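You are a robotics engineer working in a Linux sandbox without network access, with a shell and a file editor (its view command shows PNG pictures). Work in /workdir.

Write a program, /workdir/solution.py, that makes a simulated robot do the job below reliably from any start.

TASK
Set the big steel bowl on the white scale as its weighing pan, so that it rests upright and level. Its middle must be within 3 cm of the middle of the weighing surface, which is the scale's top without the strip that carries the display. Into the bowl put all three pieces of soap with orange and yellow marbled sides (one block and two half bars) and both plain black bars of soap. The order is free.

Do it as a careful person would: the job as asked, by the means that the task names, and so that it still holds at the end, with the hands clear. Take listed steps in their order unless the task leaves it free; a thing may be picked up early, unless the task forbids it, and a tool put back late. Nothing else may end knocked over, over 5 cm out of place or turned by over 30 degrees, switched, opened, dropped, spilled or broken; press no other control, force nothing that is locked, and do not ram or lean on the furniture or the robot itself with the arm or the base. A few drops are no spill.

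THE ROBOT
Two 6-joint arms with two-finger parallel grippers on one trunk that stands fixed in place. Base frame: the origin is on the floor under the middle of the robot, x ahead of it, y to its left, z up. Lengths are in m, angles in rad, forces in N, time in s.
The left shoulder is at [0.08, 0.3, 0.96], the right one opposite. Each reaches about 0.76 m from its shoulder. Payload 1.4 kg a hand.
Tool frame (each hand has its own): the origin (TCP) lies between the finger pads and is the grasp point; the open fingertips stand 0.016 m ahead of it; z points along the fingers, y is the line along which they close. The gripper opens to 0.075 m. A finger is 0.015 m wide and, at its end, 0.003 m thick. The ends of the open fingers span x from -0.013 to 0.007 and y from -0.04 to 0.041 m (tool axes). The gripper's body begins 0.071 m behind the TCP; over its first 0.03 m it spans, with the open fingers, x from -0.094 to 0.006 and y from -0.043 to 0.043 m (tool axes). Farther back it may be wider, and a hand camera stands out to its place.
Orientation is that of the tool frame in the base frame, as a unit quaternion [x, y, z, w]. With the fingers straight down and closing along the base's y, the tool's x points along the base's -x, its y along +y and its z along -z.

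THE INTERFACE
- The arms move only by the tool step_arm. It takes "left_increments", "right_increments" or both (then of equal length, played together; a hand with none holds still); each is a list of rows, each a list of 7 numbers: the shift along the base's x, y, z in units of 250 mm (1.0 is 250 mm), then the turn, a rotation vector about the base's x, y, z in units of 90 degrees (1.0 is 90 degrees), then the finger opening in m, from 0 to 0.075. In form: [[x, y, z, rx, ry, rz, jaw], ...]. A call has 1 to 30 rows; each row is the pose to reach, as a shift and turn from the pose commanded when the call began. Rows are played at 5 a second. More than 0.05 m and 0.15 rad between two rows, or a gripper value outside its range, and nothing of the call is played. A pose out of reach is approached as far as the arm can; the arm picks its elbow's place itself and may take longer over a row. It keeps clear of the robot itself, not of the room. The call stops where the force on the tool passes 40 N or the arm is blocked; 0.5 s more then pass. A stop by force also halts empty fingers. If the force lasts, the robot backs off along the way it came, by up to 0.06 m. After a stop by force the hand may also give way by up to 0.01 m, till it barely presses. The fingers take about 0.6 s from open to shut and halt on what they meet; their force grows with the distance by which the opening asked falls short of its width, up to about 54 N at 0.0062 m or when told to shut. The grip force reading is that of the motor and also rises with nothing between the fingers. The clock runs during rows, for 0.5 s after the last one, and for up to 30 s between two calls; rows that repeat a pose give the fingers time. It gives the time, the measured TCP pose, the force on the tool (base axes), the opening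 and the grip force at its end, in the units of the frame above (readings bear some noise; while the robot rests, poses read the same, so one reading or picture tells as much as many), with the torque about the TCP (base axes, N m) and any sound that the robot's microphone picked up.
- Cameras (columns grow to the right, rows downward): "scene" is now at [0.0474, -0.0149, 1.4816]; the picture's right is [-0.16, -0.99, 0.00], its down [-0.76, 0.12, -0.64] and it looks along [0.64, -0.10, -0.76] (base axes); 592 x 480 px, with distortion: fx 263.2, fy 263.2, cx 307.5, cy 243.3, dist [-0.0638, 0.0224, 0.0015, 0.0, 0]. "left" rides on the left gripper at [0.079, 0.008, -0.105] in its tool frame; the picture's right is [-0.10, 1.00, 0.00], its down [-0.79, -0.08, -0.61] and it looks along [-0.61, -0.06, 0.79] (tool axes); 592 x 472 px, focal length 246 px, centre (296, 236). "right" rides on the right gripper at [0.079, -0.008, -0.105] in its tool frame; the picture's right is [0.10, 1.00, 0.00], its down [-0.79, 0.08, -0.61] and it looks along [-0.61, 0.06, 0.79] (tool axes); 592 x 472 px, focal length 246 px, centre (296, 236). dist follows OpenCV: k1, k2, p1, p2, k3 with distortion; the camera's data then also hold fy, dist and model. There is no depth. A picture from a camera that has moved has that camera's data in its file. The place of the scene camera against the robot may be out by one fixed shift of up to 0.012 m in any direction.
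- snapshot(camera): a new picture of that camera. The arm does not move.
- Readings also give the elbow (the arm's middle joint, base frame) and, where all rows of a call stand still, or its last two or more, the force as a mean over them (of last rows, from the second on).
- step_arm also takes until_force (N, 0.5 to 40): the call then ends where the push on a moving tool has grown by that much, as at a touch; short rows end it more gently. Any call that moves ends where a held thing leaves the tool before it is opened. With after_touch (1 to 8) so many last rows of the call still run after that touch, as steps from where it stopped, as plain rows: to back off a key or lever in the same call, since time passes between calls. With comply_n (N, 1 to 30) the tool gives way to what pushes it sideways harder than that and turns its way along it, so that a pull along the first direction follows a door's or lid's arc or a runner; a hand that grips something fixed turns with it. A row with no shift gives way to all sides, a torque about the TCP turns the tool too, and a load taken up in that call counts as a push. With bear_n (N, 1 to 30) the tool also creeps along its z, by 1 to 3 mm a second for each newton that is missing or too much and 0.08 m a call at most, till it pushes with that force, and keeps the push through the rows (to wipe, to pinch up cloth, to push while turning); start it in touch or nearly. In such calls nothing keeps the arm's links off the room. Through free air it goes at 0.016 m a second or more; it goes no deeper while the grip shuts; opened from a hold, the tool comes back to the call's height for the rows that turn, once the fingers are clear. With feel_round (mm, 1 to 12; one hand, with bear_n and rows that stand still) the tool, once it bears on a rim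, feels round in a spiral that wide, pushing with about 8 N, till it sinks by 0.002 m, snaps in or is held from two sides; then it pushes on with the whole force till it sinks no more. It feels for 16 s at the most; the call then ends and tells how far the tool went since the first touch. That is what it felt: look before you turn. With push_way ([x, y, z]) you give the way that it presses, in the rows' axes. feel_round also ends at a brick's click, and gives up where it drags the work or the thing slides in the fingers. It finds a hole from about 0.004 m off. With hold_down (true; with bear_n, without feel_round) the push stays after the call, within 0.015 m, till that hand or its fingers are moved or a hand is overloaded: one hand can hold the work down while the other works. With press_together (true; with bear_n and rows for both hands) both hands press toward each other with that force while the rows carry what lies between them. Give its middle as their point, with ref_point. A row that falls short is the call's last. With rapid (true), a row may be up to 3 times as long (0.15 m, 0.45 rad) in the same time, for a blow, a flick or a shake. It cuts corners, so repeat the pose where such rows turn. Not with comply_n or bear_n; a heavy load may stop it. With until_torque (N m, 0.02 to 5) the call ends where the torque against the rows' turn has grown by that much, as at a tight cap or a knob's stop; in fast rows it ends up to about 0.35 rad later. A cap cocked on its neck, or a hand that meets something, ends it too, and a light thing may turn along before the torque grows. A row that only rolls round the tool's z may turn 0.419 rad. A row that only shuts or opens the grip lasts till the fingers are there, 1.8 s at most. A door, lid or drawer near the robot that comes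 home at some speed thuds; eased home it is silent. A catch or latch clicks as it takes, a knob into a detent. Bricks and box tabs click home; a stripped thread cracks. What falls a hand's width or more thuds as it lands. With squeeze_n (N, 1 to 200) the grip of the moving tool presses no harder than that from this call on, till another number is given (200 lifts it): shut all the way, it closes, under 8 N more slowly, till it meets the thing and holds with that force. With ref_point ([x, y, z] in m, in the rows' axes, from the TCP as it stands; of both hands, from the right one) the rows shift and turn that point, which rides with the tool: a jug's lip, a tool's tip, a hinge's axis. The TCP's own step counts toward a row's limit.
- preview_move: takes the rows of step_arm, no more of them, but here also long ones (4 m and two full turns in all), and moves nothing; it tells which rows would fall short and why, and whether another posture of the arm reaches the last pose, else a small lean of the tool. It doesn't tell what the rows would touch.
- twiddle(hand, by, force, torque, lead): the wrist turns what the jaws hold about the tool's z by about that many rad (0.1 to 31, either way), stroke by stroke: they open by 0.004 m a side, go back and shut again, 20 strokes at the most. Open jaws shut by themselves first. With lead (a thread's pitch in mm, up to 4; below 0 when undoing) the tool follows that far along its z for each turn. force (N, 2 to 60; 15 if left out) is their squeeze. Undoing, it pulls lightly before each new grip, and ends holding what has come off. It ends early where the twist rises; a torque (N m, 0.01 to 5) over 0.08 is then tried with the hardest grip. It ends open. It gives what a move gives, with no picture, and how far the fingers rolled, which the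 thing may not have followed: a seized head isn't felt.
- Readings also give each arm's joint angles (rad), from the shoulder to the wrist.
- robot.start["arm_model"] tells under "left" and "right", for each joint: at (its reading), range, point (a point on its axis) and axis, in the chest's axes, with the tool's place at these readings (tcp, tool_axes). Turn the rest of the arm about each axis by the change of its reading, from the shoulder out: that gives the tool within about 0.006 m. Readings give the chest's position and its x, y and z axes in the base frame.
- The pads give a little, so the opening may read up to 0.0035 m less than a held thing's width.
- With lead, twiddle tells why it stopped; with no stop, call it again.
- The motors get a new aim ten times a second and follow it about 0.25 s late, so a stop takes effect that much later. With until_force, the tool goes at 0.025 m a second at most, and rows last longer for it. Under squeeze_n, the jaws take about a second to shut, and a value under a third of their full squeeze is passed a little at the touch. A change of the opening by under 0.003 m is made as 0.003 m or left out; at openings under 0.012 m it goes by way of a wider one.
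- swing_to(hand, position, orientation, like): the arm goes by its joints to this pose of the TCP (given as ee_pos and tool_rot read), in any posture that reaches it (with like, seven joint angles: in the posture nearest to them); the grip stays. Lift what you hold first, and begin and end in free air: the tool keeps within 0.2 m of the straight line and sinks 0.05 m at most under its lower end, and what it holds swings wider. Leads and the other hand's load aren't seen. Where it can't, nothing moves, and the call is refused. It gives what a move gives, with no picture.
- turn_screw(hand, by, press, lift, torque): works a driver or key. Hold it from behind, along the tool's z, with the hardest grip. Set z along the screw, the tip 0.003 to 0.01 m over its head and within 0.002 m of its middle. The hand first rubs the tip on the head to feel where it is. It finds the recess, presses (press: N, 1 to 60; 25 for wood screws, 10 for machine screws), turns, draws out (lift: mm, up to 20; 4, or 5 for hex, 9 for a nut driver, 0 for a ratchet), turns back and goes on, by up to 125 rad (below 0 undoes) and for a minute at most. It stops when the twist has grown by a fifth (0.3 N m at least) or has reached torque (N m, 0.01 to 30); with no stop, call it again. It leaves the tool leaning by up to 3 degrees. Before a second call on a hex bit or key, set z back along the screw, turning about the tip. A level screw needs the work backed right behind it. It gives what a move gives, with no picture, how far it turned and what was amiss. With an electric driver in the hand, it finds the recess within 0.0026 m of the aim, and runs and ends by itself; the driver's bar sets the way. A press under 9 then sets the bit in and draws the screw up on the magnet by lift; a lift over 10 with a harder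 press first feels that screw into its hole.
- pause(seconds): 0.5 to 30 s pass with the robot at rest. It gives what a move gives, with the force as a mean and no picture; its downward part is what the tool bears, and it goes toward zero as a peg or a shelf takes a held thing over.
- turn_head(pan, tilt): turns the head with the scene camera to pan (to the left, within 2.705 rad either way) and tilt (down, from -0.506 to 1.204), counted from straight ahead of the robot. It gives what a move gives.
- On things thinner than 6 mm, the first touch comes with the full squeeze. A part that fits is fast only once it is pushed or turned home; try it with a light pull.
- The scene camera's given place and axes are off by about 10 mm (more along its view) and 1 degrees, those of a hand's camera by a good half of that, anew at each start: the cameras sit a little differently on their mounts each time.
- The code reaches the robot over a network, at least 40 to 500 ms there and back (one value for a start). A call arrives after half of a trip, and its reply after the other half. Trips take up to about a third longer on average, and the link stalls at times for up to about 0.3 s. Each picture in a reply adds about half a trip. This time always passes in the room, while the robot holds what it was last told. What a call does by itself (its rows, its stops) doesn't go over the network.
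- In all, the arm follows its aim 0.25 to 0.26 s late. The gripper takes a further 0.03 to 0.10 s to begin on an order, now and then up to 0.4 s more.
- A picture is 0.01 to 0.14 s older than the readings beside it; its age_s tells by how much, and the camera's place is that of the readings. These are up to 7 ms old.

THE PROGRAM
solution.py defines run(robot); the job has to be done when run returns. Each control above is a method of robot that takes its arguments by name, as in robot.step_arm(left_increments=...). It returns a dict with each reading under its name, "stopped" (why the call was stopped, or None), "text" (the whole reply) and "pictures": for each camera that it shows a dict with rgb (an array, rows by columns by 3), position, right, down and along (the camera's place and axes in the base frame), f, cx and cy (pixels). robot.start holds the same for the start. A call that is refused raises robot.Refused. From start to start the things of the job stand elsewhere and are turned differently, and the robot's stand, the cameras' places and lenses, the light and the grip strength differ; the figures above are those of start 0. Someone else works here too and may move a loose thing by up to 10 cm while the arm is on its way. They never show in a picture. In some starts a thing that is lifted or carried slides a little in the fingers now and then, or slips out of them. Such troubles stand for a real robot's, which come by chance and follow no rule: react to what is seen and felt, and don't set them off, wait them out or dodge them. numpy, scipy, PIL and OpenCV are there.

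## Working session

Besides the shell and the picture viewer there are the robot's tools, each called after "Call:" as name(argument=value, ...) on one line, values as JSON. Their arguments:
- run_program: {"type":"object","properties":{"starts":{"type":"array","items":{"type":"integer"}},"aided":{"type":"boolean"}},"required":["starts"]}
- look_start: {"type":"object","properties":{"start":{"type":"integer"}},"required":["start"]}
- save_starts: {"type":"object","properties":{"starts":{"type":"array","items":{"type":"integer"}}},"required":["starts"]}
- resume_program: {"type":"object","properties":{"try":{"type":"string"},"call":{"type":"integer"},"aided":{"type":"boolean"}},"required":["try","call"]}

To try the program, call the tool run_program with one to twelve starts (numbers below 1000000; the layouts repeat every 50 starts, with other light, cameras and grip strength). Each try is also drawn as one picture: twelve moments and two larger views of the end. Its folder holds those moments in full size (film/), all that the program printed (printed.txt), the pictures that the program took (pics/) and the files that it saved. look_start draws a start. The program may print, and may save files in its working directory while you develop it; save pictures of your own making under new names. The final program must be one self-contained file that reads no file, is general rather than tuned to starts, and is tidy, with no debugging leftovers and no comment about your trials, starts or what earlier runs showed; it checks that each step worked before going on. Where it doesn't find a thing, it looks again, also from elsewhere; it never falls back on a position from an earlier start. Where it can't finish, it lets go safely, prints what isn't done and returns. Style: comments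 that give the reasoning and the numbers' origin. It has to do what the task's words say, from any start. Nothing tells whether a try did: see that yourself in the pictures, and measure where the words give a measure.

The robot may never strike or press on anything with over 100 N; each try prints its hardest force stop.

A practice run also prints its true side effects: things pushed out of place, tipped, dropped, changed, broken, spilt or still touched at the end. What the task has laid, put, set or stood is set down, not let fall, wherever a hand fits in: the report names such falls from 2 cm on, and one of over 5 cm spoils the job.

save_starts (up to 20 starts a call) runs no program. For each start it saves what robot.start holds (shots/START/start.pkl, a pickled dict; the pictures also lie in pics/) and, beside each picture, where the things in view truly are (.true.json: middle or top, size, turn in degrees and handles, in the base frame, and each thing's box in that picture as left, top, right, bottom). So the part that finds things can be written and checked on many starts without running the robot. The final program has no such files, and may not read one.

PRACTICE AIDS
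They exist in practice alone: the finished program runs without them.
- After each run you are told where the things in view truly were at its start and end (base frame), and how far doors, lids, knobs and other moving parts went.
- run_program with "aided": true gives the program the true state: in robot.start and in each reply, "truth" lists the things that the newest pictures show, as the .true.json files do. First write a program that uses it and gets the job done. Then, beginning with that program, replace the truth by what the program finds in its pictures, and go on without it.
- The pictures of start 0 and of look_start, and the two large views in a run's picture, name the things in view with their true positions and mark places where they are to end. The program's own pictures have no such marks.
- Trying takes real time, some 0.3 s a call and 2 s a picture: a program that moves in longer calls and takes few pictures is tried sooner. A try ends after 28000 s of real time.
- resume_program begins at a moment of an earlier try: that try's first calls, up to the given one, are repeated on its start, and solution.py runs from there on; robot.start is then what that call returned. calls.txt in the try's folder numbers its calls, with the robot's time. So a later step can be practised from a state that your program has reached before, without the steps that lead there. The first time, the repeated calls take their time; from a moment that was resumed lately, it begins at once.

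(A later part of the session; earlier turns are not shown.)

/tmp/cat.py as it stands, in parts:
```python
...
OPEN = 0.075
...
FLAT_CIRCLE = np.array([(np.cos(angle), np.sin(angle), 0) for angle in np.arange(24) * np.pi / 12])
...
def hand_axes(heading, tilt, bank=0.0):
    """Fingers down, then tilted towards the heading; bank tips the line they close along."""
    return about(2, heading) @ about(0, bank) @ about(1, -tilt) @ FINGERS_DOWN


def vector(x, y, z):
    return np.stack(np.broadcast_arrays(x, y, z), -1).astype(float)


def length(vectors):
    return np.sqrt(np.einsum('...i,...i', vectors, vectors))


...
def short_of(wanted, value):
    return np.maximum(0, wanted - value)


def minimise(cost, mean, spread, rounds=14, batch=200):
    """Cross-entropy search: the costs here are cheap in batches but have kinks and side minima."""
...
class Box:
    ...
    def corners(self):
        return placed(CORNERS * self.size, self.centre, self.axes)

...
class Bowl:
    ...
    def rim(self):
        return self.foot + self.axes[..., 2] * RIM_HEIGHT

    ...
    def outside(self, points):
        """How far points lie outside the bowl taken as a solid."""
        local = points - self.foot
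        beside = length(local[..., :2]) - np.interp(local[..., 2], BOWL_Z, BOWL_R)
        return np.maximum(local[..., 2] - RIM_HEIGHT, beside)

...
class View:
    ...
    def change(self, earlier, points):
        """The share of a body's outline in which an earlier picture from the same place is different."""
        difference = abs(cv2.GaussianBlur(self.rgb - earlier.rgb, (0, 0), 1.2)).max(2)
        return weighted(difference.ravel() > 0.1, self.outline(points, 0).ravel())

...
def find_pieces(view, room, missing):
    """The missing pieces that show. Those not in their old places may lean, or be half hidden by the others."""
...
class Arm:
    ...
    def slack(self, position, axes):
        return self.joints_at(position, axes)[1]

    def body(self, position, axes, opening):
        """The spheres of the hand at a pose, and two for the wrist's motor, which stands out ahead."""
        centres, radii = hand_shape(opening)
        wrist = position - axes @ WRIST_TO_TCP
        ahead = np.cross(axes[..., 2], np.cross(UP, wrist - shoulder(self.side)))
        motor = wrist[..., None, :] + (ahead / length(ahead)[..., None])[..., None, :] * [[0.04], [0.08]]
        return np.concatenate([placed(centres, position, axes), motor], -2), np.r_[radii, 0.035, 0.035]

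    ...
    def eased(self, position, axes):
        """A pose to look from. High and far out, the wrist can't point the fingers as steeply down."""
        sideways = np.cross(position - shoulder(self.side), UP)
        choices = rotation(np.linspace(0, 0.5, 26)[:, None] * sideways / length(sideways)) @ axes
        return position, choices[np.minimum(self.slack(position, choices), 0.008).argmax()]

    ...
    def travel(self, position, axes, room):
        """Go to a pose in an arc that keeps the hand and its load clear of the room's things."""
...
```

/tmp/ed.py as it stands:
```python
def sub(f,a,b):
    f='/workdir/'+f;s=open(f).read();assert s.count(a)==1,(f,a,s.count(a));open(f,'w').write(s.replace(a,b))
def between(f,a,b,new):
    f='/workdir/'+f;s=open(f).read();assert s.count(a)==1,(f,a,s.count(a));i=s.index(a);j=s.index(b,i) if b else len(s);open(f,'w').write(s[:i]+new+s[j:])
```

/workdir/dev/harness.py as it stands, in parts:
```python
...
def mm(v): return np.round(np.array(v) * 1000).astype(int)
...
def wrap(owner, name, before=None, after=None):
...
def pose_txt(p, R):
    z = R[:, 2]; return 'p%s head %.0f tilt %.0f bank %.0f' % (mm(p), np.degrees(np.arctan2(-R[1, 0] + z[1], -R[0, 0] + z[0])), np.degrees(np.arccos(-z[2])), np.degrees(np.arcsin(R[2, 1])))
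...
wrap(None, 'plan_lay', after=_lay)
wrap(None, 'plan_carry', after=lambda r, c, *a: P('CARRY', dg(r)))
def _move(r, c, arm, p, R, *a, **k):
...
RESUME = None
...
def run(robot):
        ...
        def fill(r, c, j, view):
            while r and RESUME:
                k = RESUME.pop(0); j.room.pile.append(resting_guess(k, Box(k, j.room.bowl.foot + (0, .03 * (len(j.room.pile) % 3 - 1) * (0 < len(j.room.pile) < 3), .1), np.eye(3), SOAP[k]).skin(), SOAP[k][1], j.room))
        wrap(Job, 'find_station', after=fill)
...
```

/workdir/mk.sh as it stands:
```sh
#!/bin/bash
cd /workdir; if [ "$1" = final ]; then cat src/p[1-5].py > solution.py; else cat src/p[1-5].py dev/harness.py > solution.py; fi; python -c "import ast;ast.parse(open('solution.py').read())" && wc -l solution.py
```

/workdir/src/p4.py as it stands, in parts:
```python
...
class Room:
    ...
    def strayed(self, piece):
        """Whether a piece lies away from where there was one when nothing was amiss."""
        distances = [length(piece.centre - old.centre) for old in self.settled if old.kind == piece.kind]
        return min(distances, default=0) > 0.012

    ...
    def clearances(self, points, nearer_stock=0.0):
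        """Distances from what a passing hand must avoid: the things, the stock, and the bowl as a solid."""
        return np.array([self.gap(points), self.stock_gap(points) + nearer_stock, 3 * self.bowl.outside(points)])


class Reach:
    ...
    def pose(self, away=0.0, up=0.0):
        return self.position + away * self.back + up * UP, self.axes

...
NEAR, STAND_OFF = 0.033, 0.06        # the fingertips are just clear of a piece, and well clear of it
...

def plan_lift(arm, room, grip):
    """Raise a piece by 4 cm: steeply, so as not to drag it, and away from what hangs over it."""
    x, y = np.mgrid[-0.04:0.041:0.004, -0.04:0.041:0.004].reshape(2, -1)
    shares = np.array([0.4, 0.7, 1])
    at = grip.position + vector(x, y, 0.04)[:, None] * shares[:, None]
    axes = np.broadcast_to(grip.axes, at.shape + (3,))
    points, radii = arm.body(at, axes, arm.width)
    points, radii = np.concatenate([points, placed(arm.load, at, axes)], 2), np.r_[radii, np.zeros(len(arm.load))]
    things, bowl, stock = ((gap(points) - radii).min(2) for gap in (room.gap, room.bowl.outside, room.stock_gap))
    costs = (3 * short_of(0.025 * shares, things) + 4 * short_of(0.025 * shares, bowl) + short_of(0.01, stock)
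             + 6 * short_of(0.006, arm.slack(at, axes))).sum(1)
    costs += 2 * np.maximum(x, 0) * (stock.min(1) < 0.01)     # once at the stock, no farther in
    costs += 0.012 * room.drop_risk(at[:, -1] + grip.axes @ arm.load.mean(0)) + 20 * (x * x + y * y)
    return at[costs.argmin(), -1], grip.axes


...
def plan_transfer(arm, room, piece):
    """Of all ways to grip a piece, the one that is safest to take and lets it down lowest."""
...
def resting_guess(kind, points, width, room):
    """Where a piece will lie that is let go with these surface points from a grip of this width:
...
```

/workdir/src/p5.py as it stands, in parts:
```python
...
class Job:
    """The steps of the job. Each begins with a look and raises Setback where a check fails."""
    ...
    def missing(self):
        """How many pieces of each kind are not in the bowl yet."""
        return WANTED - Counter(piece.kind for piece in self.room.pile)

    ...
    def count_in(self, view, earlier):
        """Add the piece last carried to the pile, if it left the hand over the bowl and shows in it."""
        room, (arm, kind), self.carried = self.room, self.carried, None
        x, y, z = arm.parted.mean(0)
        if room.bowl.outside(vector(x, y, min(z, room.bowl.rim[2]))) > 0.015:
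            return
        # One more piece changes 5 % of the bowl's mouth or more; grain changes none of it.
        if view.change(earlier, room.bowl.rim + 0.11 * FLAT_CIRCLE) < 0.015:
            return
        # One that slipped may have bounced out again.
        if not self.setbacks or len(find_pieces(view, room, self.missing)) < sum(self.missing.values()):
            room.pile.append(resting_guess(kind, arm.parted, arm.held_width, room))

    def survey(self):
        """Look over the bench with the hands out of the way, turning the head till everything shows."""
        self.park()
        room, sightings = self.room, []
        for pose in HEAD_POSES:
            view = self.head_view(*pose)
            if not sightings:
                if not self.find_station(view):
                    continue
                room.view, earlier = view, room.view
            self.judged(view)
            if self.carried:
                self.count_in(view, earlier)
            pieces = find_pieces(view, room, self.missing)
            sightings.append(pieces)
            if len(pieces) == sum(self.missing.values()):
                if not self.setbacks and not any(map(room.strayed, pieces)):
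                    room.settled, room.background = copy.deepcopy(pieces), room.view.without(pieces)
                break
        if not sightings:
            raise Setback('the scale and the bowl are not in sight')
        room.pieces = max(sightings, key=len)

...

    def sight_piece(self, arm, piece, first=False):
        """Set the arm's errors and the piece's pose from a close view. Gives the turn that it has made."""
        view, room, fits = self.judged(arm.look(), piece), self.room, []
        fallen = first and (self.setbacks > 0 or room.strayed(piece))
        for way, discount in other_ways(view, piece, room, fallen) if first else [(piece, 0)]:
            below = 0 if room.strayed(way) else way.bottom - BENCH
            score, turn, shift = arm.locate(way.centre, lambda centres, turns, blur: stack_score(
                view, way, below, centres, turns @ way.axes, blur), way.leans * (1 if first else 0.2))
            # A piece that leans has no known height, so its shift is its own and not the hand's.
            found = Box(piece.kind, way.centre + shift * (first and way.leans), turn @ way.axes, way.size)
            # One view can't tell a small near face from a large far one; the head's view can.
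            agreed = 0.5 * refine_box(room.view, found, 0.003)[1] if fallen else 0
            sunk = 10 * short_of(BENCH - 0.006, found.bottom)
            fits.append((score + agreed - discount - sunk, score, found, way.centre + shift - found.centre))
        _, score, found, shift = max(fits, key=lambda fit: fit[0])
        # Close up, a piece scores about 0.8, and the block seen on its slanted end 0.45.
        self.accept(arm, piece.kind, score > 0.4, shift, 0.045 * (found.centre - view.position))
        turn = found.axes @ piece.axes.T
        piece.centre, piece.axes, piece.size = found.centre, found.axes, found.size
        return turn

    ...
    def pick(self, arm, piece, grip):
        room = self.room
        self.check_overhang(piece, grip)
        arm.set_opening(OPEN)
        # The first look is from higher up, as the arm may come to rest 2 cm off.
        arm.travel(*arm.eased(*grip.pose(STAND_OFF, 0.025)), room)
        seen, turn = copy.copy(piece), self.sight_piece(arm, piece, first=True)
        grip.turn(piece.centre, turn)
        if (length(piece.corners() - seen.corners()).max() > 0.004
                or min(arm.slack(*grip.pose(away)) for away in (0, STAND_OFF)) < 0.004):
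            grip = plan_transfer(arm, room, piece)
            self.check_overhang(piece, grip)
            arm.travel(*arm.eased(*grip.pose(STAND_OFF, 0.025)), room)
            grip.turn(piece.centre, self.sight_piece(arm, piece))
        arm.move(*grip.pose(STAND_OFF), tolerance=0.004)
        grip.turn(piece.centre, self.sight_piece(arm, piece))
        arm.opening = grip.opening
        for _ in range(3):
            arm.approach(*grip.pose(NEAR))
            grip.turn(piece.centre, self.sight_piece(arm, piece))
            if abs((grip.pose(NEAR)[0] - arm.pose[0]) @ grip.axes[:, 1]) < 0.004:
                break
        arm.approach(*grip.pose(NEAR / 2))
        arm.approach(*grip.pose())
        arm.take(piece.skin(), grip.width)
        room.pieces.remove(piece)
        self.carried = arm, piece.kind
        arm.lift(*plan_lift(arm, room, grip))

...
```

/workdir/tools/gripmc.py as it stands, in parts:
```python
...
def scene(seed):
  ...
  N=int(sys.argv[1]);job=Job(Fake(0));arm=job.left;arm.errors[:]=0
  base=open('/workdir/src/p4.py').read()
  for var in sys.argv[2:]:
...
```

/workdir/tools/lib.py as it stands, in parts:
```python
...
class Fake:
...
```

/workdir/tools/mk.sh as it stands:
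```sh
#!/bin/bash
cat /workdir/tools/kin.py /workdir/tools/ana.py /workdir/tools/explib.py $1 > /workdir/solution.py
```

View /workdir/view/a.png

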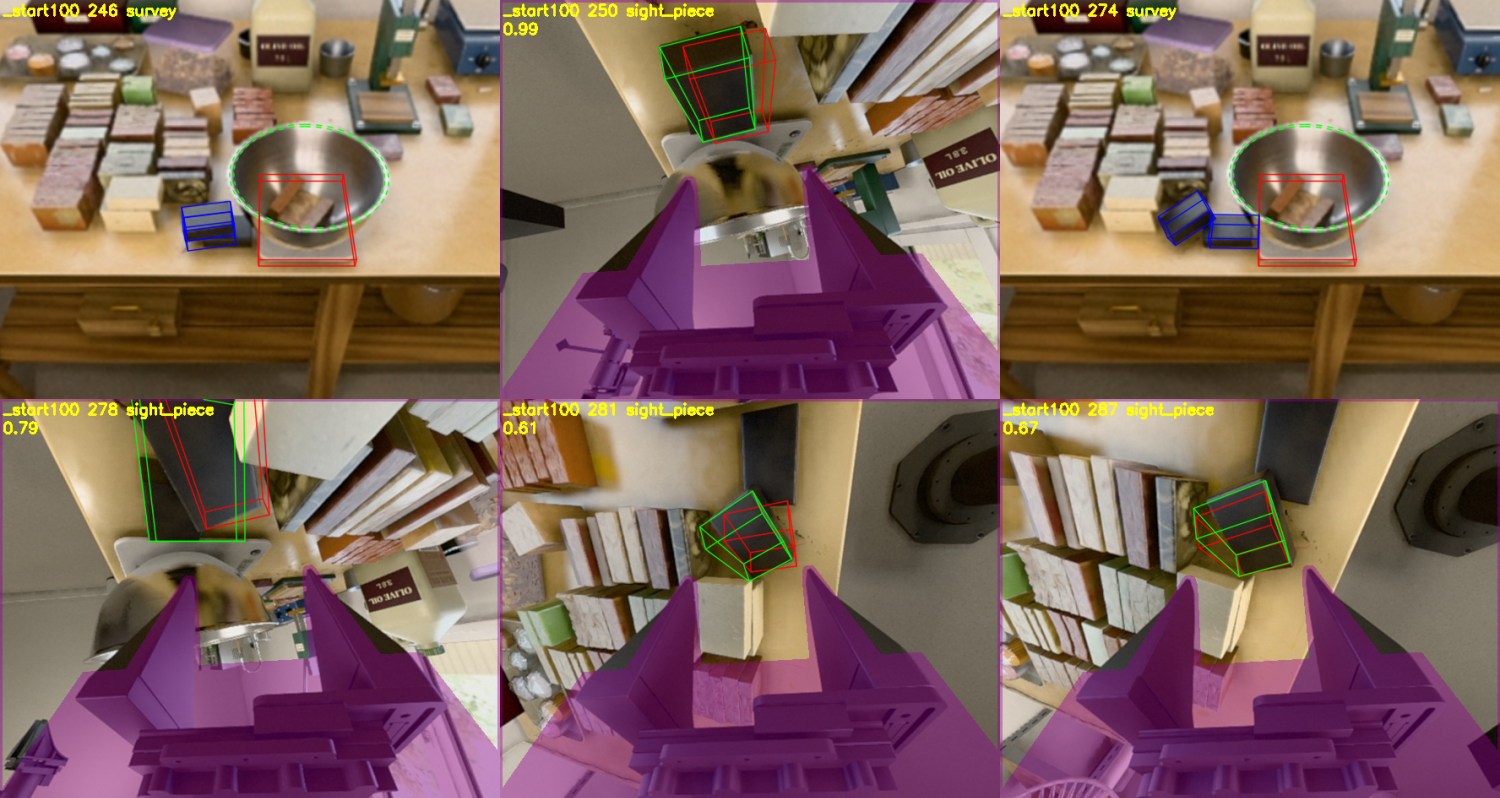

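```bash
cd /workdir && python - <<'E'
exec(open('/tmp/ed.py').read())
sub('src/p4.py','''def plan_lift(arm, room, grip):''','''def plan_look(arm, room, piece, heading):
    """A pose over a piece that shows it whole: 18 cm off, in the half of the picture that the fingers leave free."""
    def unpack(trials):
        return piece.centre + trials[..., :3], hand_axes(trials[..., 3], trials[..., 4])

    def cost(trials):
        position, axes = unpack(trials)
        camera = position + axes @ arm.camera_at
        sight = np.einsum('ni,nij->nj', piece.centre - camera, axes @ arm.camera_axes)
        points, radii = arm.body(position, axes, OPEN)
        return (length(sight - (0, -0.068, 0.167)) + abs(trials[:, 3:] - (heading, 0.3)) @ (0.05, 0.05)
                + 6 * short_of(0.012, arm.slack(position, axes))
                + 4 * short_of(0.025 + radii, room.clearances(points)).max((0, 2))
                + 2 * short_of(0.04, room.bowl.outside(np.linspace(camera, piece.centre, 7, axis=1))).max(1))

    return unpack(minimise(cost, [0, 0, 0.11, heading, 0.3], [0.03, 0.03, 0.03, 0.3, 0.2])[0])


def plan_lift(arm, room, grip):''')
between('src/p5.py','''        # The first look is from higher up, as''','''            grip = plan_transfer(arm, room, piece)
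''','''        fallen = self.may_have_fallen(piece)
        if fallen:                                             # from another side after each setback
            arm.travel(*plan_look(arm, room, piece, (-0.6, -0.6, 0, 0.6)[self.setbacks % 4]), room)
        else:                                                  # from higher up, as the arm may come to rest 2 cm off
            arm.travel(*arm.eased(*grip.pose(STAND_OFF, 0.025)), room)
        seen, turn = copy.copy(piece), self.sight_piece(arm, piece, first=True)
        grip.turn(piece.centre, turn)
        if (fallen or length(piece.corners() - seen.corners()).max() > 0.004
                or min(arm.slack(*grip.pose(away)) for away in (0, STAND_OFF)) < 0.004):
''')
sub('src/p5.py','''        fallen = first and (self.setbacks > 0 or room.strayed(piece))
''','''        fallen = first and self.may_have_fallen(piece)
''')
sub('src/p5.py','''    def sight_piece(self''','''    def may_have_fallen(self, piece):
        return self.setbacks > 0 or self.room.strayed(piece)

    def sight_piece(self''')
between('src/p5.py','''        """Add the piece last carried to the pile''','''    def survey(self)''','''        """Add the piece last carried to the pile, if it has come to lie in the bowl."""
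        room, (arm, kind), self.carried = self.room, self.carried, None
        x, y, z = arm.parted.mean(0)
        # One more piece changes 5 % of the bowl's mouth, unless the near wall hides it; grain changes none.
        shows = view.change(earlier, room.bowl.rim + 0.11 * FLAT_CIRCLE) > 0.015
        well_inside = length(((x, y) - room.bowl.foot[:2])) < 0.09
        if room.bowl.outside(vector(x, y, min(z, room.bowl.rim[2]))) > 0.015 or not (shows or well_inside):
            return
        # If it doesn't show or has slipped, it may have bounced out again and be on the bench.
        if shows and not self.setbacks or len(find_pieces(view, room, self.missing)) < sum(self.missing.values()):
            room.pile.append(resting_guess(kind, arm.parted, arm.held_width, room))

''')
sub('src/p5.py','length(((x, y) - room.bowl.foot[:2]))','length((x, y) - room.bowl.foot[:2])')
sub('dev/harness.py',"            while r and RESUME:\n","            if RESUME: j.setbacks = 1\n            while r and RESUME:\n")
sub('dev/harness.py',"wrap(None, 'plan_carry'","wrap(None, 'plan_look', after=lambda r, c, arm, room, piece, h: P('LOOK', h, pose_txt(r[0] - piece.centre, r[1]), mm((piece.centre - r[0] - r[1] @ arm.camera_at) @ r[1] @ arm.camera_axes)))\nwrap(None, 'plan_carry'")
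E
awk 'length>120{print FILENAME":"FNR": "length}' src/p*.py
cat > /tmp/t.py <<'E'
import sys;sys.argv=['x']
exec(open('/workdir/tools/gripmc.py').read().split("if __name__")[0])
job=Job(Fake(0));arm=job.left;arm.errors[:]=0;out=[]
for seed in range(30):
    room,p,S=scene(seed)
    for h in(-.6,0,.6):
        P,R=plan_look(arm,room,p,h);pts,rad=arm.body(P,R,OPEN);s=(p.centre-P-R@arm.camera_at)@R@arm.camera_axes
        out.append((h,*(s*1000),np.degrees(np.arccos(-R[2,2])),np.degrees(np.arctan2(R[1,2],R[0,2])),1000*arm.slack(P,R),1000*(room.clearances(pts)-rad).min()))
out=np.array(out);np.set_printoptions(precision=0)
for h in(-.6,0,.6):print(h,np.percentile(out[out[:,0]==h,1:],[0,50,100],axis=0))
E
python /tmp/t.py; grep -h "SETBACK the load slipped" runs/0[23][0-35-9]*/debug.txt | sed -E "s/.*fingers \[(.*)\] \[\[/\1 /; s/'//g; s/ +/ /g" | cut -c1-70 | awk '{print $2,$3,$4}' | sort | uniq -c
```

```text
-0.6 [[  -1. -102.  167.   22.  -34.   12.   25.]
 [   0.  -68.  167.   34.  -34.   64.   25.]
 [   3.  -68.  189.   63.  -29.  116.   25.]]
0 [[ -12. -101.  167.   17.   -0.   12.   25.]
 [  -0.  -68.  167.   27.    0.   44.   25.]
 [   0.  -68.  186.   46.    0.  112.   33.]]
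0.6 [[ -50. -102.  167.   17.   24.   12.   25.]
 [  -0.  -68.  167.   31.   34.   38.   25.]
 [  10.  -49.  194.   46.   35.   82.   32.]]
     10 lay, travel, _dropplay,
      1 lift, move, _dropplay,
     10 pick, lift, move,
      1 pick, move, _dropplay,
```

```bash
cd /workdir; ls; cat mk.sh; wc -l src/*.py dev/harness.py; cat dev/harness.py
```

```text
dev
exp
mk.sh
pics
runs
shots
solution.py
src
start0
tools
view
#!/bin/bash
cd /workdir; if [ "$1" = final ]; then cat src/p[1-5].py > solution.py; else cat src/p[1-5].py dev/harness.py > solution.py; fi; python -c "import ast;ast.parse(open('solution.py').read())" && wc -l solution.py
   192 src/p1.py
   418 src/p2.py
   378 src/p3.py
   311 src/p4.py
   362 src/p5.py
   154 dev/harness.py
  1815 total


# ---- development harness (not part of the final program)
import pickle, time as _time, traceback as _tb
np.set_printoptions(precision=3, suppress=True, linewidth=200)
LOG = []; ST = dict(calls=0, truth=None, t=0)
def P(*a):
    print('[%d|%.0f]' % (ST['calls'], ST['t']), *a, file=DBG); DBG.flush()
DBG = open('debug.txt', 'w')
def yaw(p): return np.arctan2(p.axes[1, 0], p.axes[0, 0])
def mm(v): return np.round(np.array(v) * 1000).astype(int)
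def dg(v): return np.round(np.degrees(v), 1)
class Spy:
    def __init__(s, r): s.r = r; s.start = r.start; s.Refused = r.Refused; ST['truth'] = r.start.get('truth')
    def __getattr__(s, name):
        def call(**k):
            a = getattr(s.r, name)(**k); ST['calls'] += 1; ST['t'] = a.get('time', ST['t'])
            if name == 'snapshot':
                ST['truth'] = a.get('truth'); ST['pic'] = list(a['pictures'].values())[0]
            extra = [l for l in a['text'].split('\n') if name != 'snapshot' and l.strip() and not any(k in l for k in ('ee_pos','tool_rot','ft_force','wrist_torque','gripper_width','grasp_force','joint angles','elbow','chest','head pan','joints allow','time:','mean force','stops so far'))]
            if extra or a.get('stopped'): P('   !!', a.get('stopped'), [l.split('can: ')[-1] for l in extra])
            return a
        return call
def tru(*names):
    return [(o['name'][:14], mm(o.get('centre', o.get('top'))).tolist(), o.get('yaw'), o.get('tilt')) for o in ST['truth'] or [] if any(n in o['name'] for n in names)]
def wrap(owner, name, before=None, after=None):
    f = getattr(owner, name) if owner else globals()[name]
    def g(*a, **k):
        c = before(*a, **k) if before else None
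        r = f(*a, **k)
        if after: after(r, c, *a, **k)
        return r
    if owner: setattr(owner, name, g)
    else: globals()[name] = g
def pose_txt(p, R):
    z = R[:, 2]; return 'p%s head %.0f tilt %.0f bank %.0f' % (mm(p), np.degrees(np.arctan2(-R[1, 0] + z[1], -R[0, 0] + z[0])), np.degrees(np.arccos(-z[2])), np.degrees(np.arcsin(R[2, 1])))
def snap(x):
    r = x[0] if isinstance(x, tuple) else x
    v, w, r.background, r.view = r.background, r.view, None, None
    try: return copy.deepcopy(x)
    finally: r.background, r.view = v, w
def _survey(r, c, j):
    R = j.room
    P('SURVEY', *(['pan', mm(R.pan), 'yaw', dg(yaw(R.scale)), 'front', mm(R.front - R.pan[0])] if ST['calls'] < 10 else []), 'pile', len(R.pile), 'bowl', mm(R.bowl.foot - R.pan), ' '.join('%s%s%d/%d' % (p.kind[-8:].strip()[:4], mm(p.centre - R.pan * (1, 1, 0)).tolist(), int(np.degrees(yaw(p)) % 180), int(p.size[2] * 1000)) + 'L' * int(p.leans) for p in R.pieces).replace(', ', ','))
    if ST['truth'] and (ST['calls'] < 10 or j.setbacks or not j.missing or not R.pile): P('   truth', ' '.join('%s%s%s' % (o[0][:3] + o[0][-1], o[1], (int(o[2]), o[3])) for o in tru('bowl', 'pan', 'marbled', 'tar')).replace(', ', ','))
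    LOG.append(dict(what='survey', pic=ST['pic'], truth=ST['truth'], room=snap(R), shift=j.camera_shift, axes=ST['axes'], call=ST['calls']))
wrap(Job, 'survey', after=_survey)
wrap(Job, 'head_view', after=lambda v, c, *a: ST.update(axes=v.axes))
def _st(r, c, j, view):
    if j.right.holding or not r:
        P('   station', r, j.room.bowl and j.room.scale and mm(j.room.bowl.foot - j.room.pan), 'goal', j.room.scale and mm(j.bowl_goal().foot - j.room.pan), tru('bowl')); LOG.append(dict(what='survey', label='held' if r else 'lost', pic=ST['pic'], truth=ST['truth'], room=snap(j.room), shift=j.camera_shift, axes=ST['axes'], call=ST['calls']))
wrap(Job, 'find_station', after=_st)
def _look(v, c, arm, *a):
    ST['look'] = dict(pic=ST['pic'], truth=ST['truth'], position=v.position, axes=v.axes, seen=np.packbits(v.seen > 0), pose=arm.pose, reading=arm.reading, call=ST['calls'], fits=[], load=arm.load, width=arm.width)
wrap(Arm, 'look', after=_look)
def _loc(r, c, arm, pivot, score, *a):
    way = dict(zip(score.__code__.co_freevars, (x.cell_contents for x in score.__closure__))).get('way')
    ST['look']['fits'].append((pivot, *r, way and (r[1] @ way.axes, way.size)))
wrap(Arm, 'locate', after=_loc)
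def _pre(j, arm, piece=None): return snap((j.room, piece))
def _sight(name):
    f = getattr(Job, name)
    def g(j, arm, *a, **k):
        c = snap((j.room, a[0] if a else None))
        try: return f(j, arm, *a, **k)
        finally: P('  ', name[6:], ' '.join('%.2f%s%d' % (x[1], mm(x[3]), round(dg(np.arctan2(x[2][1, 0], x[2][0, 0])))) + ('/%d' % dg(np.arccos(x[4][0][2, 2])) if x[4] and x[4][0][2, 2] < .9999 else '') for x in (ST['look']['fits'][:1] + sorted(ST['look']['fits'][1:], key=lambda x: -x[1])[:2])), 'err', mm(arm.pose[0] - arm.reading[0]), dg(turn_between(arm.reading[1], arm.pose[1]))); LOG.append(dict(ST['look'], what=name, room=c[0], piece=c[1], arm=arm.name))
    setattr(Job, name, g)
_sight('sight_bowl'); _sight('sight_piece')
wrap(None, 'plan_transfer', after=lambda g, c, arm, room, piece, *a: P('GRIP', piece.kind, 'rel', mm(g.position - piece.centre), pose_txt(g.position, g.axes), 'w', mm(g.width), mm(g.opening), 'at', mm(piece.centre - room.pan * (1, 1, 0)), int(np.degrees(yaw(piece)) % 180), dg(np.arccos(min(1, piece.axes[2, 2]))), 'back', g.back, 'cost %.3f' % g.cost))
wrap(Job, 'lay', before=lambda *a: ST.update(lay=1), after=lambda *a: ST.update(lay=0))
def _lay(l, c, arm, room, load, *a):
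    if len(arm.load): P('LAY', pose_txt(l.position - room.bowl.foot, l.axes), 'mid', mm(l.position + l.axes @ load.mean(0) - room.bowl.foot), 'back', l.back, 'cost %.3f' % l.cost); ST['layplan'] = l
wrap(None, 'plan_lay', after=_lay)
wrap(None, 'plan_look', after=lambda r, c, arm, room, piece, h: P('LOOK', h, pose_txt(r[0] - piece.centre, r[1]), mm((piece.centre - r[0] - r[1] @ arm.camera_at) @ r[1] @ arm.camera_axes)))
wrap(None, 'plan_carry', after=lambda r, c, *a: P('CARRY', dg(r)))
def _move(r, c, arm, p, R, *a, **k):
    MOVES.append(([length(p - q) for q in ST.pop('mv')], length(p - c), arm.holding, a[:1] == (0.01,) and len(a) == 1))
    if arm.holding and abs(arm.width - arm.held_width) > 0.003: P('   width', mm(arm.width))
    if length(p - arm.pose[0]) > 0.005: P('   move miss', mm(p - arm.pose[0]), 'lead', mm(arm.aim[0] - arm.reading[0]), 'slack', mm(arm.slack(p, R)))
MOVES = []; PLAYS = []
wrap(Arm, 'move', before=lambda arm, *a, **k: (ST.update(mv=[]), arm.pose[0])[1], after=_move)
def _play(r, c, arm, *a, **k):
    if 'trace' in ST: ST['trace'].append((arm.reading[0], arm.aim[0]))
    PLAYS.append((arm.side, joints_for(arm.side, *arm.aim)[0], joints_for(arm.side, *arm.reading)[0], arm.holding, 'trace' in ST, ST['calls'], arm.aim[0] - arm.reading[0]))
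    if 'mv' in ST: ST['mv'].append(arm.pose[0])
wrap(Arm, 'play', after=_play)
def _feel(r, c, arm, way, *a, **k):
    T, C = np.array(ST.pop('trace')).transpose(1, 0, 2); lag = (C - T) @ way; l = ST.get('layplan')
    P('   feel', mm(r), 'lags', ' '.join(map(str, mm(lag[1:] - lag[0]))), 'side', mm((T[-1] - T[0]) - way * ((T[-1] - T[0]) @ way)), *(['above plan', mm((arm.pose[0] - l.position) @ l.back), 'range', mm(a[0] - FEEL_FROM)] if ST.get('lay') else []))
wrap(Arm, 'feel', before=lambda arm, *a, **k: ST.update(trace=[(arm.reading[0], arm.aim[0])]), after=_feel)
def peek(arm, label):
    if PEEK:
        arm.robot.snapshot(camera=arm.name); LOG.append(dict(what='peek', label=label, pic=ST['pic'], truth=ST['truth'], pose=arm.pose, call=ST['calls'], load=arm.load, camera=(arm.camera_at, arm.camera_axes), width=arm.width))
        if ST['truth']:
            near = sorted(tru('marbled', 'tar') if arm.name == 'left' else tru('bowl'), key=lambda o: length(np.array(o[1]) / 1000 - arm.pose[0]))[:1]
            bowl = tru('bowl'); rel = np.array(bowl[0][1]) - (0, 0, 62) if bowl and label != 'took' and arm.name == 'left' else 0
            mid = arm.pose[0] + arm.pose[1] @ arm.load.mean(0) if arm.holding else None
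            P('   peek', label, *[(o[0][:3], (np.array(o[1]) - rel).tolist(), *o[2:]) for o in near], *(['believed', mm(mid - ST['job'].room.bowl.foot), 'bowl', bowl[0][1:]] if label == 'release' and bowl and arm.name == 'left' else []))
wrap(Arm, 'take', after=lambda r, c, arm, *a: (P('   took', mm(arm.width)), peek(arm, 'took')))
wrap(Arm, 'let_go', before=lambda arm, *a: peek(arm, 'release'), after=lambda r, c, arm, *a: peek(arm, 'released'))
DROP = 0
SLIDE = 0
def _slide(arm, points, width):
    if SLIDE and width == 0.014: p, R = arm.pose; arm.move(p - SLIDE * R[:, 2] / -R[2, 2], R)
wrap(Arm, 'take', before=_slide)
RESUME = None
_play0 = Arm.play; _rng = np.random.default_rng()
def _dropplay(arm, poses, *a, **k):
    d = ST.get('drop')
    if d is not None and arm.holding and arm.name == 'left' and length(poses[-1][0] - arm.aim[0]) > 0.03:
        if d >= 1: ST['drop'] = 0.2 + (d - 1) * .5
        if d < 1 or len(poses) > 1:
            d = ST.pop('drop')
            _play0(arm, poses[:max(1, int(len(poses) * d))] if len(poses) > 1 else [(arm.aim[0] + (.7 + .3 * d) * (poses[0][0] - arm.aim[0]), arm.aim[1])], *a, **k)
            P('DROP at', mm(placed(arm.load, *arm.pose).mean(0) - ST['job'].room.pan * (1, 1, 0)))
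            arm.opening = arm.width + 0.01; _play0(arm, [arm.aim], hold=4); arm.opening = 0; _play0(arm, [arm.aim], hold=4)
            return
    return _play0(arm, poses, *a, **k)
Arm.play = _dropplay
def _arm_drop(r, c, arm, *a):
    ST.pop('drop', 0)
    if arm.name == 'left' and not ST['job'].setbacks and _rng.random() < DROP: ST['drop'] = _rng.random() + (_rng.random() < .9)
wrap(Arm, 'take', after=_arm_drop)
wrap(None, 'plan_lift', after=lambda r, c, arm, room, grip: P('   lift', mm(r[0] - grip.position), 'from edge', mm((r[0] + r[1] @ arm.load.mean(0))[0] - room.front)))
_step = Job.step
def step(j):
    ST['job'] = j
    try: return _step(j)
    except Exception as e:
        P('SETBACK', e, [f.name for f in _tb.extract_tb(e.__traceback__) if f.name not in ('g', 'step')], [mm(a.pose[0]).tolist() for a in j.arms]); ST.pop('trace', 0); ST['lay'] = 0; raise
Job.step = step
_run = run
def run(robot):
    global PEEK
    PEEK = bool(robot.start.get('truth')); t0 = _time.process_time()
    spy = Spy(robot)
    if RESUME is not None:
        r = robot.step_arm(left_increments=[[0] * 6 + [OPEN]] * 5, right_increments=[[0] * 6 + [OPEN]] * 5)
        spy.start = dict(r, pictures={c: robot.snapshot(camera=c)['pictures'][c] for c in ('left', 'right')}); PEEK = True
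        def fill(r, c, j, view):
            if RESUME: j.setbacks = 1
            while r and RESUME:
                k = RESUME.pop(0); j.room.pile.append(resting_guess(k, Box(k, j.room.bowl.foot + (0, .03 * (len(j.room.pile) % 3 - 1) * (0 < len(j.room.pile) < 3), .1), np.eye(3), SOAP[k]).skin(), SOAP[k][1], j.room))
        wrap(Job, 'find_station', after=fill)
    try: _run(spy)
    finally:
        P('END cpu %.0f' % (_time.process_time() - t0))
        for e in LOG:
            for k in ('room', 'piece'):
                if e.get(k) is not None: e[k] = flat(e[k])
        pickle.dump(LOG, open('log.pkl', 'wb')); pickle.dump((MOVES, PLAYS), open('moves.pkl', 'wb'))
def flat(o):
    if isinstance(o, (Room, Box, Bowl)): return {'_c': type(o).__name__, **{k: flat(v) for k, v in o.__dict__.items()}}
    return [flat(x) for x in o] if isinstance(o, list) else o
```

```bash
cd /workdir; cat src/p5.py
```

```text
# ------------------------------------------------------------------------------------- job

HEAD_POSES = ((0, 0.9), (0.3, 0.8), (-0.3, 0.8), (0, 1.1))     # pan and tilt


class Job:
    """The steps of the job. Each begins with a look and raises Setback where a check fails."""

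    def __init__(self, robot):
        self.robot = robot
        self.arms = self.left, self.right = Arm(robot, 'left'), Arm(robot, 'right')
        self.room = Room()
        self.camera_turn = None                                # how the head camera is turned on its mount
        self.camera_shift = np.zeros(3)                        # and how it is shifted along its view
        self.carried = None                                    # the arm and kind of a piece taken since the last survey
        self.aside = 0                                         # how far the bowl is to stand out of a piece's way
        self.setbacks = 0                                      # since the last step that worked
        self.attempts = dict.fromkeys(WANTED, 0)               # at each kind, since one went into the bowl

    @property
    def missing(self):
        """How many pieces of each kind are not in the bowl yet."""
        return WANTED - Counter(piece.kind for piece in self.room.pile)

    @staticmethod
    def parking(arm):
        """Beside the bench's work area and out of the head camera's view."""
        return vector(0.25, 0.5 * arm.side, 1.1), hand_axes(0.7 * arm.side, 0.6)

    def park(self):
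        for arm in self.arms:
            if length(arm.pose[0] - self.parking(arm)[0]) < 0.07:
                continue
            if self.room.bowl is None:                         # the hands begin low before the bench, and rise first
                x, y, _ = arm.reading[0]
                arm.play([(vector(x - 0.04, y, 1.02), hand_axes(0, 0.3)),
                          (vector(x - 0.03, y, 1.12), hand_axes(0, 0.7)), self.parking(arm)])
                continue
            if self.setbacks:
                arm.back_out()
            arm.travel(*self.parking(arm), self.room)
            if self.setbacks:                                  # it may have learnt from a wrong fit
                arm.forget()

    # ---------------------------------------------------------------------------- looking

    def judged(self, view, piece=None):
        """Judge colours against the bare strip; close up, against the part that shares a piece's light."""
        room = self.room
        points = bench_grid(room.front + 0.02, 0.06, 0.008 if piece else 0.02)
        if piece:
            covered = np.any([view.outline(thing.corners(), 8) for thing in room.pieces + [room.scale]], 0)
            bare = view.at(view.seen * ~covered, view.pixels(points[None]))[0]
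            points = points[np.argsort(piece.gap(points) - bare)[:80]]
        view.judge_colours(points)
        return view

    def head_view(self, pan, tilt):
        self.robot.turn_head(pan=pan, tilt=tilt)
        view = View(self.robot.snapshot(camera='scene')['pictures']['scene'])
        if self.camera_turn is None:                           # about a degree
            self.camera_turn = rotation(view.squaring_turn(np.full(3, 0.02)) @ view.axes)
        view.position, view.axes = view.position + self.camera_shift, view.axes @ self.camera_turn
        return view

    def locate_scale(self, view, shift=0.0):
        """Find the bench's edge and the scale, with the camera shifted so. Tells whether they show."""
        room = self.room
        view.position, self.camera_shift = view.position + shift, self.camera_shift + shift
        room.front = find_front(view) or room.front
        room.scale = room.front and find_scale(self.judged(view), room.front)
        return bool(room.scale)

    def find_station(self, view):
        """Find the scale and the bowl, and at first the camera's error. Tells whether both show."""
        room, first = self.room, self.room.bowl is None
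        if not room.scale and not self.locate_scale(view):
            return False
        if first and not self.locate_scale(view, range_error(view, room)):
            return False
        bowl = find_bowl(self.judged(view), room)
        if not bowl:
            return False
        if first and not self.locate_scale(view, range_error(view, room, bowl)):
            return False
        if length(bowl.foot - room.pan) > 0.15 and refine_scale(view, room.scale)[1] < 0.5:
            room.scale = None                                  # it is uncovered, but not in its place
            return False
        room.put_bowl(refine_bowl(view, room, bowl, 0.008)[0] if first else bowl)
        return True

    def count_in(self, view, earlier):
        """Add the piece last carried to the pile, if it has come to lie in the bowl."""
        room, (arm, kind), self.carried = self.room, self.carried, None
        x, y, z = arm.parted.mean(0)
        # One more piece changes 5 % of the bowl's mouth, unless the near wall hides it; grain changes none.
        shows = view.change(earlier, room.bowl.rim + 0.11 * FLAT_CIRCLE) > 0.015
        well_inside = length((x, y) - room.bowl.foot[:2]) < 0.09
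        if room.bowl.outside(vector(x, y, min(z, room.bowl.rim[2]))) > 0.015 or not (shows or well_inside):
            return
        # If it doesn't show or has slipped, it may have bounced out again and be on the bench.
        if shows and not self.setbacks or len(find_pieces(view, room, self.missing)) < sum(self.missing.values()):
            room.pile.append(resting_guess(kind, arm.parted, arm.held_width, room))

    def survey(self):
        """Look over the bench with the hands out of the way, turning the head till everything shows."""
        self.park()
        room, sightings = self.room, []
        for pose in HEAD_POSES:
            view = self.head_view(*pose)
            if not sightings:
                if not self.find_station(view):
                    continue
                room.view, earlier = view, room.view
            self.judged(view)
            if self.carried:
                self.count_in(view, earlier)
            pieces = find_pieces(view, room, self.missing)
            sightings.append(pieces)
            if len(pieces) == sum(self.missing.values()):
                if not self.setbacks and not any(map(room.strayed, pieces)):
                    room.settled, room.background = copy.deepcopy(pieces), room.view.without(pieces)
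                break
        if not sightings:
            raise Setback('the scale and the bowl are not in sight')
        room.pieces = max(sightings, key=len)

    def scout(self):
        """Look along the bench with the hands' cameras for soap that is hidden from the head."""
        room = self.room
        for arm, stations in ((self.left, (0.55, 0.3, 0.1)), (self.right, (-0.5, -0.3, -0.1))):
            for y in stations:
                arm.travel(vector(room.front - 0.02, y, 1.1), hand_axes(0, 0.45), room)
                view = self.judged(arm.look())
                view.hide(room.bowl.skin(), 8)
                room.pieces = room.pieces or find_pieces(view, room, self.missing)
            self.park()
            if room.pieces:
                return
        raise Setback('no more of the soap is in sight')

    def accept(self, arm, name, fits, shift, vague):
        """A thing shows shifted, so the hand is off by the opposite. But one that shows well away from
        its place may have been moved, so that is believed only once the head camera has looked again."""
        expected = 0.005 + 2.7 * arm.doubt[:2].max()
        if not fits or length(shift) > (0.055 if self.setbacks or arm.holding else expected):
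            raise Setback('the %s is not where it was seen' % name)
        if length(shift[:2]) > expected:                       # which can't be the arm's doing
            arm.covariance[9:11, 9:11] += np.outer(shift[:2], shift[:2])
        arm.learn(arm.slopes[:3], -shift, 0.001 ** 2 * np.eye(3) + np.outer(vague, vague))

    def sight_bowl(self, arm):
        """Set the arm's errors from the bowl's rim. Gives how far off the hand was."""
        view, bowl = arm.look(), self.room.bowl
        score, _, shift = arm.locate(
            bowl.rim, lambda centres, turns, blur: rim_score(view, centres, turns @ bowl.axes, blur))
        # The rim scores 0.33 to 0.56, and less where a load hides its near side.
        self.accept(arm, 'bowl', score > (0.22 if arm.holding else 0.27), shift, 0.01 * (bowl.rim - view.position))
        return length(shift)

    def may_have_fallen(self, piece):
        return self.setbacks > 0 or self.room.strayed(piece)

    def sight_piece(self, arm, piece, first=False):
        """Set the arm's errors and the piece's pose from a close view. Gives the turn that it has made."""
        view, room, fits = self.judged(arm.look(), piece), self.room, []
        fallen = first and self.may_have_fallen(piece)
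        for way, discount in other_ways(view, piece, room, fallen) if first else [(piece, 0)]:
            below = 0 if room.strayed(way) else way.bottom - BENCH
            score, turn, shift = arm.locate(way.centre, lambda centres, turns, blur: stack_score(
                view, way, below, centres, turns @ way.axes, blur), way.leans * (1 if first else 0.2))
            # A piece that leans has no known height, so its shift is its own and not the hand's.
            found = Box(piece.kind, way.centre + shift * (first and way.leans), turn @ way.axes, way.size)
            # One view can't tell a small near face from a large far one; the head's view can.
            agreed = 0.5 * refine_box(room.view, found, 0.003)[1] if fallen else 0
            sunk = 10 * short_of(BENCH - 0.006, found.bottom)
            fits.append((score + agreed - discount - sunk, score, found, way.centre + shift - found.centre))
        _, score, found, shift = max(fits, key=lambda fit: fit[0])
        # Close up, a piece scores about 0.8, and the block seen on its slanted end 0.45.
        self.accept(arm, piece.kind, score > 0.4, shift, 0.045 * (found.centre - view.position))
        turn = found.axes @ piece.axes.T
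        piece.centre, piece.axes, piece.size = found.centre, found.axes, found.size
        return turn

    # --------------------------------------------------------------------------- the bowl

    def bowl_goal(self):
        """The pan's middle. If that is at the end of the left arm's reach, up to 14 mm nearer."""
        far = length((self.room.pan - shoulder(1))[:2])
        return Bowl(self.room.pan - (np.clip(0.3 * (far - 0.62), 0, 0.014), self.aside, 0))

    def bowl_is_set(self, aside=0):
        """Within 23 mm of its place: 3 cm are allowed, and the pictures may be 5 mm out.
        The empty bowl has to do 4 mm better, as the soap may yet nudge it by that much."""
        room = self.room
        allowed = 0.023 if room.pile else 0.019
        return bool(room.scale and room.bowl) and length(room.bowl.foot - room.pan + (0, aside, 0)) < allowed

    def set_bowl(self):
        arm, room = self.right, self.room
        arm.change_target()
        take, put, tilt = plan_carry(arm, room.bowl, self.bowl_goal())
        grip = rim_grip(room.bowl, take, tilt)
        arm.set_opening(OPEN)
        arm.travel(*grip.pose(0.08), room)
        for _ in range(3):
            arm.move(*grip.pose(0.08))
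            if self.sight_bowl(arm) < 0.005:
                break
        arm.approach(*grip.pose(0.04))
        arm.approach(*grip.pose())
        arm.take(room.bowl.skin(), grip.width)
        arm.lift(*grip.pose(up=room.pan[2] - room.bowl.foot[2] + 0.03))
        grip = rim_grip(self.bowl_goal(), put, tilt)
        for tries_left in (2, 1, 0):
            # Over the wall the fingers read about 14 mm. At much less, the bowl has slid 2 cm to its lip.
            clear = 0.025 if arm.width > 0.01 else 0.05
            arm.move(*grip.pose(up=clear), 0.015, 0.003)
            # The bowl's weight alone is worth 11 mm of lag. Relieved of it, the arm springs forward.
            arm.feel(-UP, clear + 0.02, 0.012)
            arm.move(*grip.pose(up=arm.pose[0][2] - grip.position[2]), 0.008)
            # Now that its height is known, the head camera can tell where the bowl is.
            room.put_bowl(self.bowl_goal())
            self.find_station(self.head_view(*HEAD_POSES[0]))
            miss = (self.bowl_goal().foot - room.bowl.foot) * (1, 1, 0)
            if length(miss) < 0.006 or not tries_left:
                break
            arm.move(*grip.pose(up=clear), 0.015, 0.01)
            grip.position += miss
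        # That camera sees the bowl in a hand whose reading is good to 5 mm, which shows its own error.
        for each in self.arms:
            each.head_error = (rim_grip(room.bowl, put, tilt).position - arm.reading[0])[:2], 0.005
        self.left.forget()
        arm.let_go()
        arm.play([(arm.aim[0] + 0.09 * grip.back, arm.aim[1])], 0.015)

    # --------------------------------------------------------------------------- the soap

    def choose(self):
        """The next piece, with the arm and the grip for it.

        The kinds go in order: the block, which would fall farthest if it toppled, needs the empty
        bowl, and the flat black bars lie best on top. But a kind that has failed three times waits,
        as does a piece that can't be gripped freely: taking the others may clear the way. So too a
        leaning piece may come to lie flat. One that has strayed and is level may lie on its like.
        """
        room, ways = self.room, []

        def rank(piece):
            return (self.attempts[piece.kind] // 3, list(WANTED).index(piece.kind), piece.leans,
                    not room.strayed(piece), -piece.top)

        for piece in sorted(room.pieces, key=rank):
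            for arm in [self.left] if piece.centre[1] > room.bowl.foot[1] + 0.1 else self.arms:
                arm.change_target()
                ways.append((piece, arm, plan_transfer(arm, room, piece)))
            if min(grip.cost for _, _, grip in ways) < CRAMPED:
                break
        return min(ways, key=lambda way: way[2].cost)

    def check_overhang(self, piece, grip):
        """Have the bowl set aside for a piece that has fallen under its rim; 5 cm leave it firmly on the scale."""
        place = piece.centre - self.room.bowl.foot
        if grip.cost > CRAMPED and length(place) < 0.17 and place[1] > 0 and not self.aside:
            self.aside = 0.05
            raise Setback('the bowl hangs over the %s' % piece.kind)

    def pick(self, arm, piece, grip):
        room = self.room
        self.check_overhang(piece, grip)
        arm.set_opening(OPEN)
        fallen = self.may_have_fallen(piece)
        if fallen:                                             # from another side after each setback
            arm.travel(*plan_look(arm, room, piece, (-0.6, -0.6, 0, 0.6)[self.setbacks % 4]), room)
        else:                                                  # from higher up, as the arm may come to rest 2 cm off
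            arm.travel(*arm.eased(*grip.pose(STAND_OFF, 0.025)), room)
        seen, turn = copy.copy(piece), self.sight_piece(arm, piece, first=True)
        grip.turn(piece.centre, turn)
        if (fallen or length(piece.corners() - seen.corners()).max() > 0.004
                or min(arm.slack(*grip.pose(away)) for away in (0, STAND_OFF)) < 0.004):
            grip = plan_transfer(arm, room, piece)
            self.check_overhang(piece, grip)
            arm.travel(*arm.eased(*grip.pose(STAND_OFF, 0.025)), room)
            grip.turn(piece.centre, self.sight_piece(arm, piece))
        arm.move(*grip.pose(STAND_OFF), tolerance=0.004)
        grip.turn(piece.centre, self.sight_piece(arm, piece))
        arm.opening = grip.opening
        for _ in range(3):
            arm.approach(*grip.pose(NEAR))
            grip.turn(piece.centre, self.sight_piece(arm, piece))
            if abs((grip.pose(NEAR)[0] - arm.pose[0]) @ grip.axes[:, 1]) < 0.004:
                break
        arm.approach(*grip.pose(NEAR / 2))
        arm.approach(*grip.pose())
        arm.take(piece.skin(), grip.width)
        room.pieces.remove(piece)
        self.carried = arm, piece.kind
        arm.lift(*plan_lift(arm, room, grip))

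    def lay(self, arm):
        room = self.room
        arm.change_target()
        lay = plan_lay(arm, room, arm.load, arm.held_width)
        lowest = placed(arm.load, *lay.pose())[:, 2].min()
        above = arm.eased(*lay.pose((room.bowl.foot[2] + RIM_HEIGHT + 0.02 - lowest) / lay.back[2]))
        arm.travel(*above, room)
        for _ in range(2):
            arm.move(*above, tolerance=0.004)
            if self.sight_bowl(arm) < 0.006:
                break
        # The last part of the way in is played straight on, so that no joint reverses before the feeling.
        arm.move(*lay.pose(FEEL_FROM + 0.015))
        arm.play([(arm.aim[0] - 0.015 * lay.back, arm.aim[1])], 0.01)
        pressed = arm.feel(-lay.back, (arm.pose[0] - lay.position) @ lay.back + room_below(room, lay, arm.load))
        arm.let_go(pressed * lay.back)
        arm.move(*lay.pose(FEEL_FROM), 0.01, 0.02)
        arm.move(*above, 0.015, 0.02)

    def transfer(self):
        if not self.room.pieces:
            self.scout()
        piece, arm, grip = self.choose()
        self.attempts[piece.kind] += 1
        self.pick(arm, piece, grip)
        self.lay(arm)
        self.attempts[piece.kind] = self.aside = 0

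    def undone(self):
        """What is left to do, in words."""
        left = ['%d x %s not known to be in the bowl' % (count, kind) for kind, count in self.missing.items()]
        return left if self.bowl_is_set() else ['the bowl not in the middle of the scale'] + left

    def step(self):
        """Look, and do the next thing. Tells whether there was nothing left to do."""
        self.survey()
        if not self.bowl_is_set(self.aside):
            self.set_bowl()
        elif self.missing:
            self.transfer()
        else:
            return True
        self.setbacks = 0
        return False


def run(robot):
    job = Job(robot)
    for _ in range(30):                                        # seven rounds do it if nothing goes wrong
        try:
            if job.step():
                print('The bowl stands on the scale with all five pieces of soap in it.')
                return
        except (Setback, robot.Refused) as setback:
            print('Looking again, because %s.' % setback)
            job.setbacks += 1
            if job.setbacks > 6:
                break
    try:
        job.park()
    except (Setback, robot.Refused) as setback:
        print('The hands could not be parked, because %s.' % setback)
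    print('Not done: %s.' % '; '.join(job.undone()))
```

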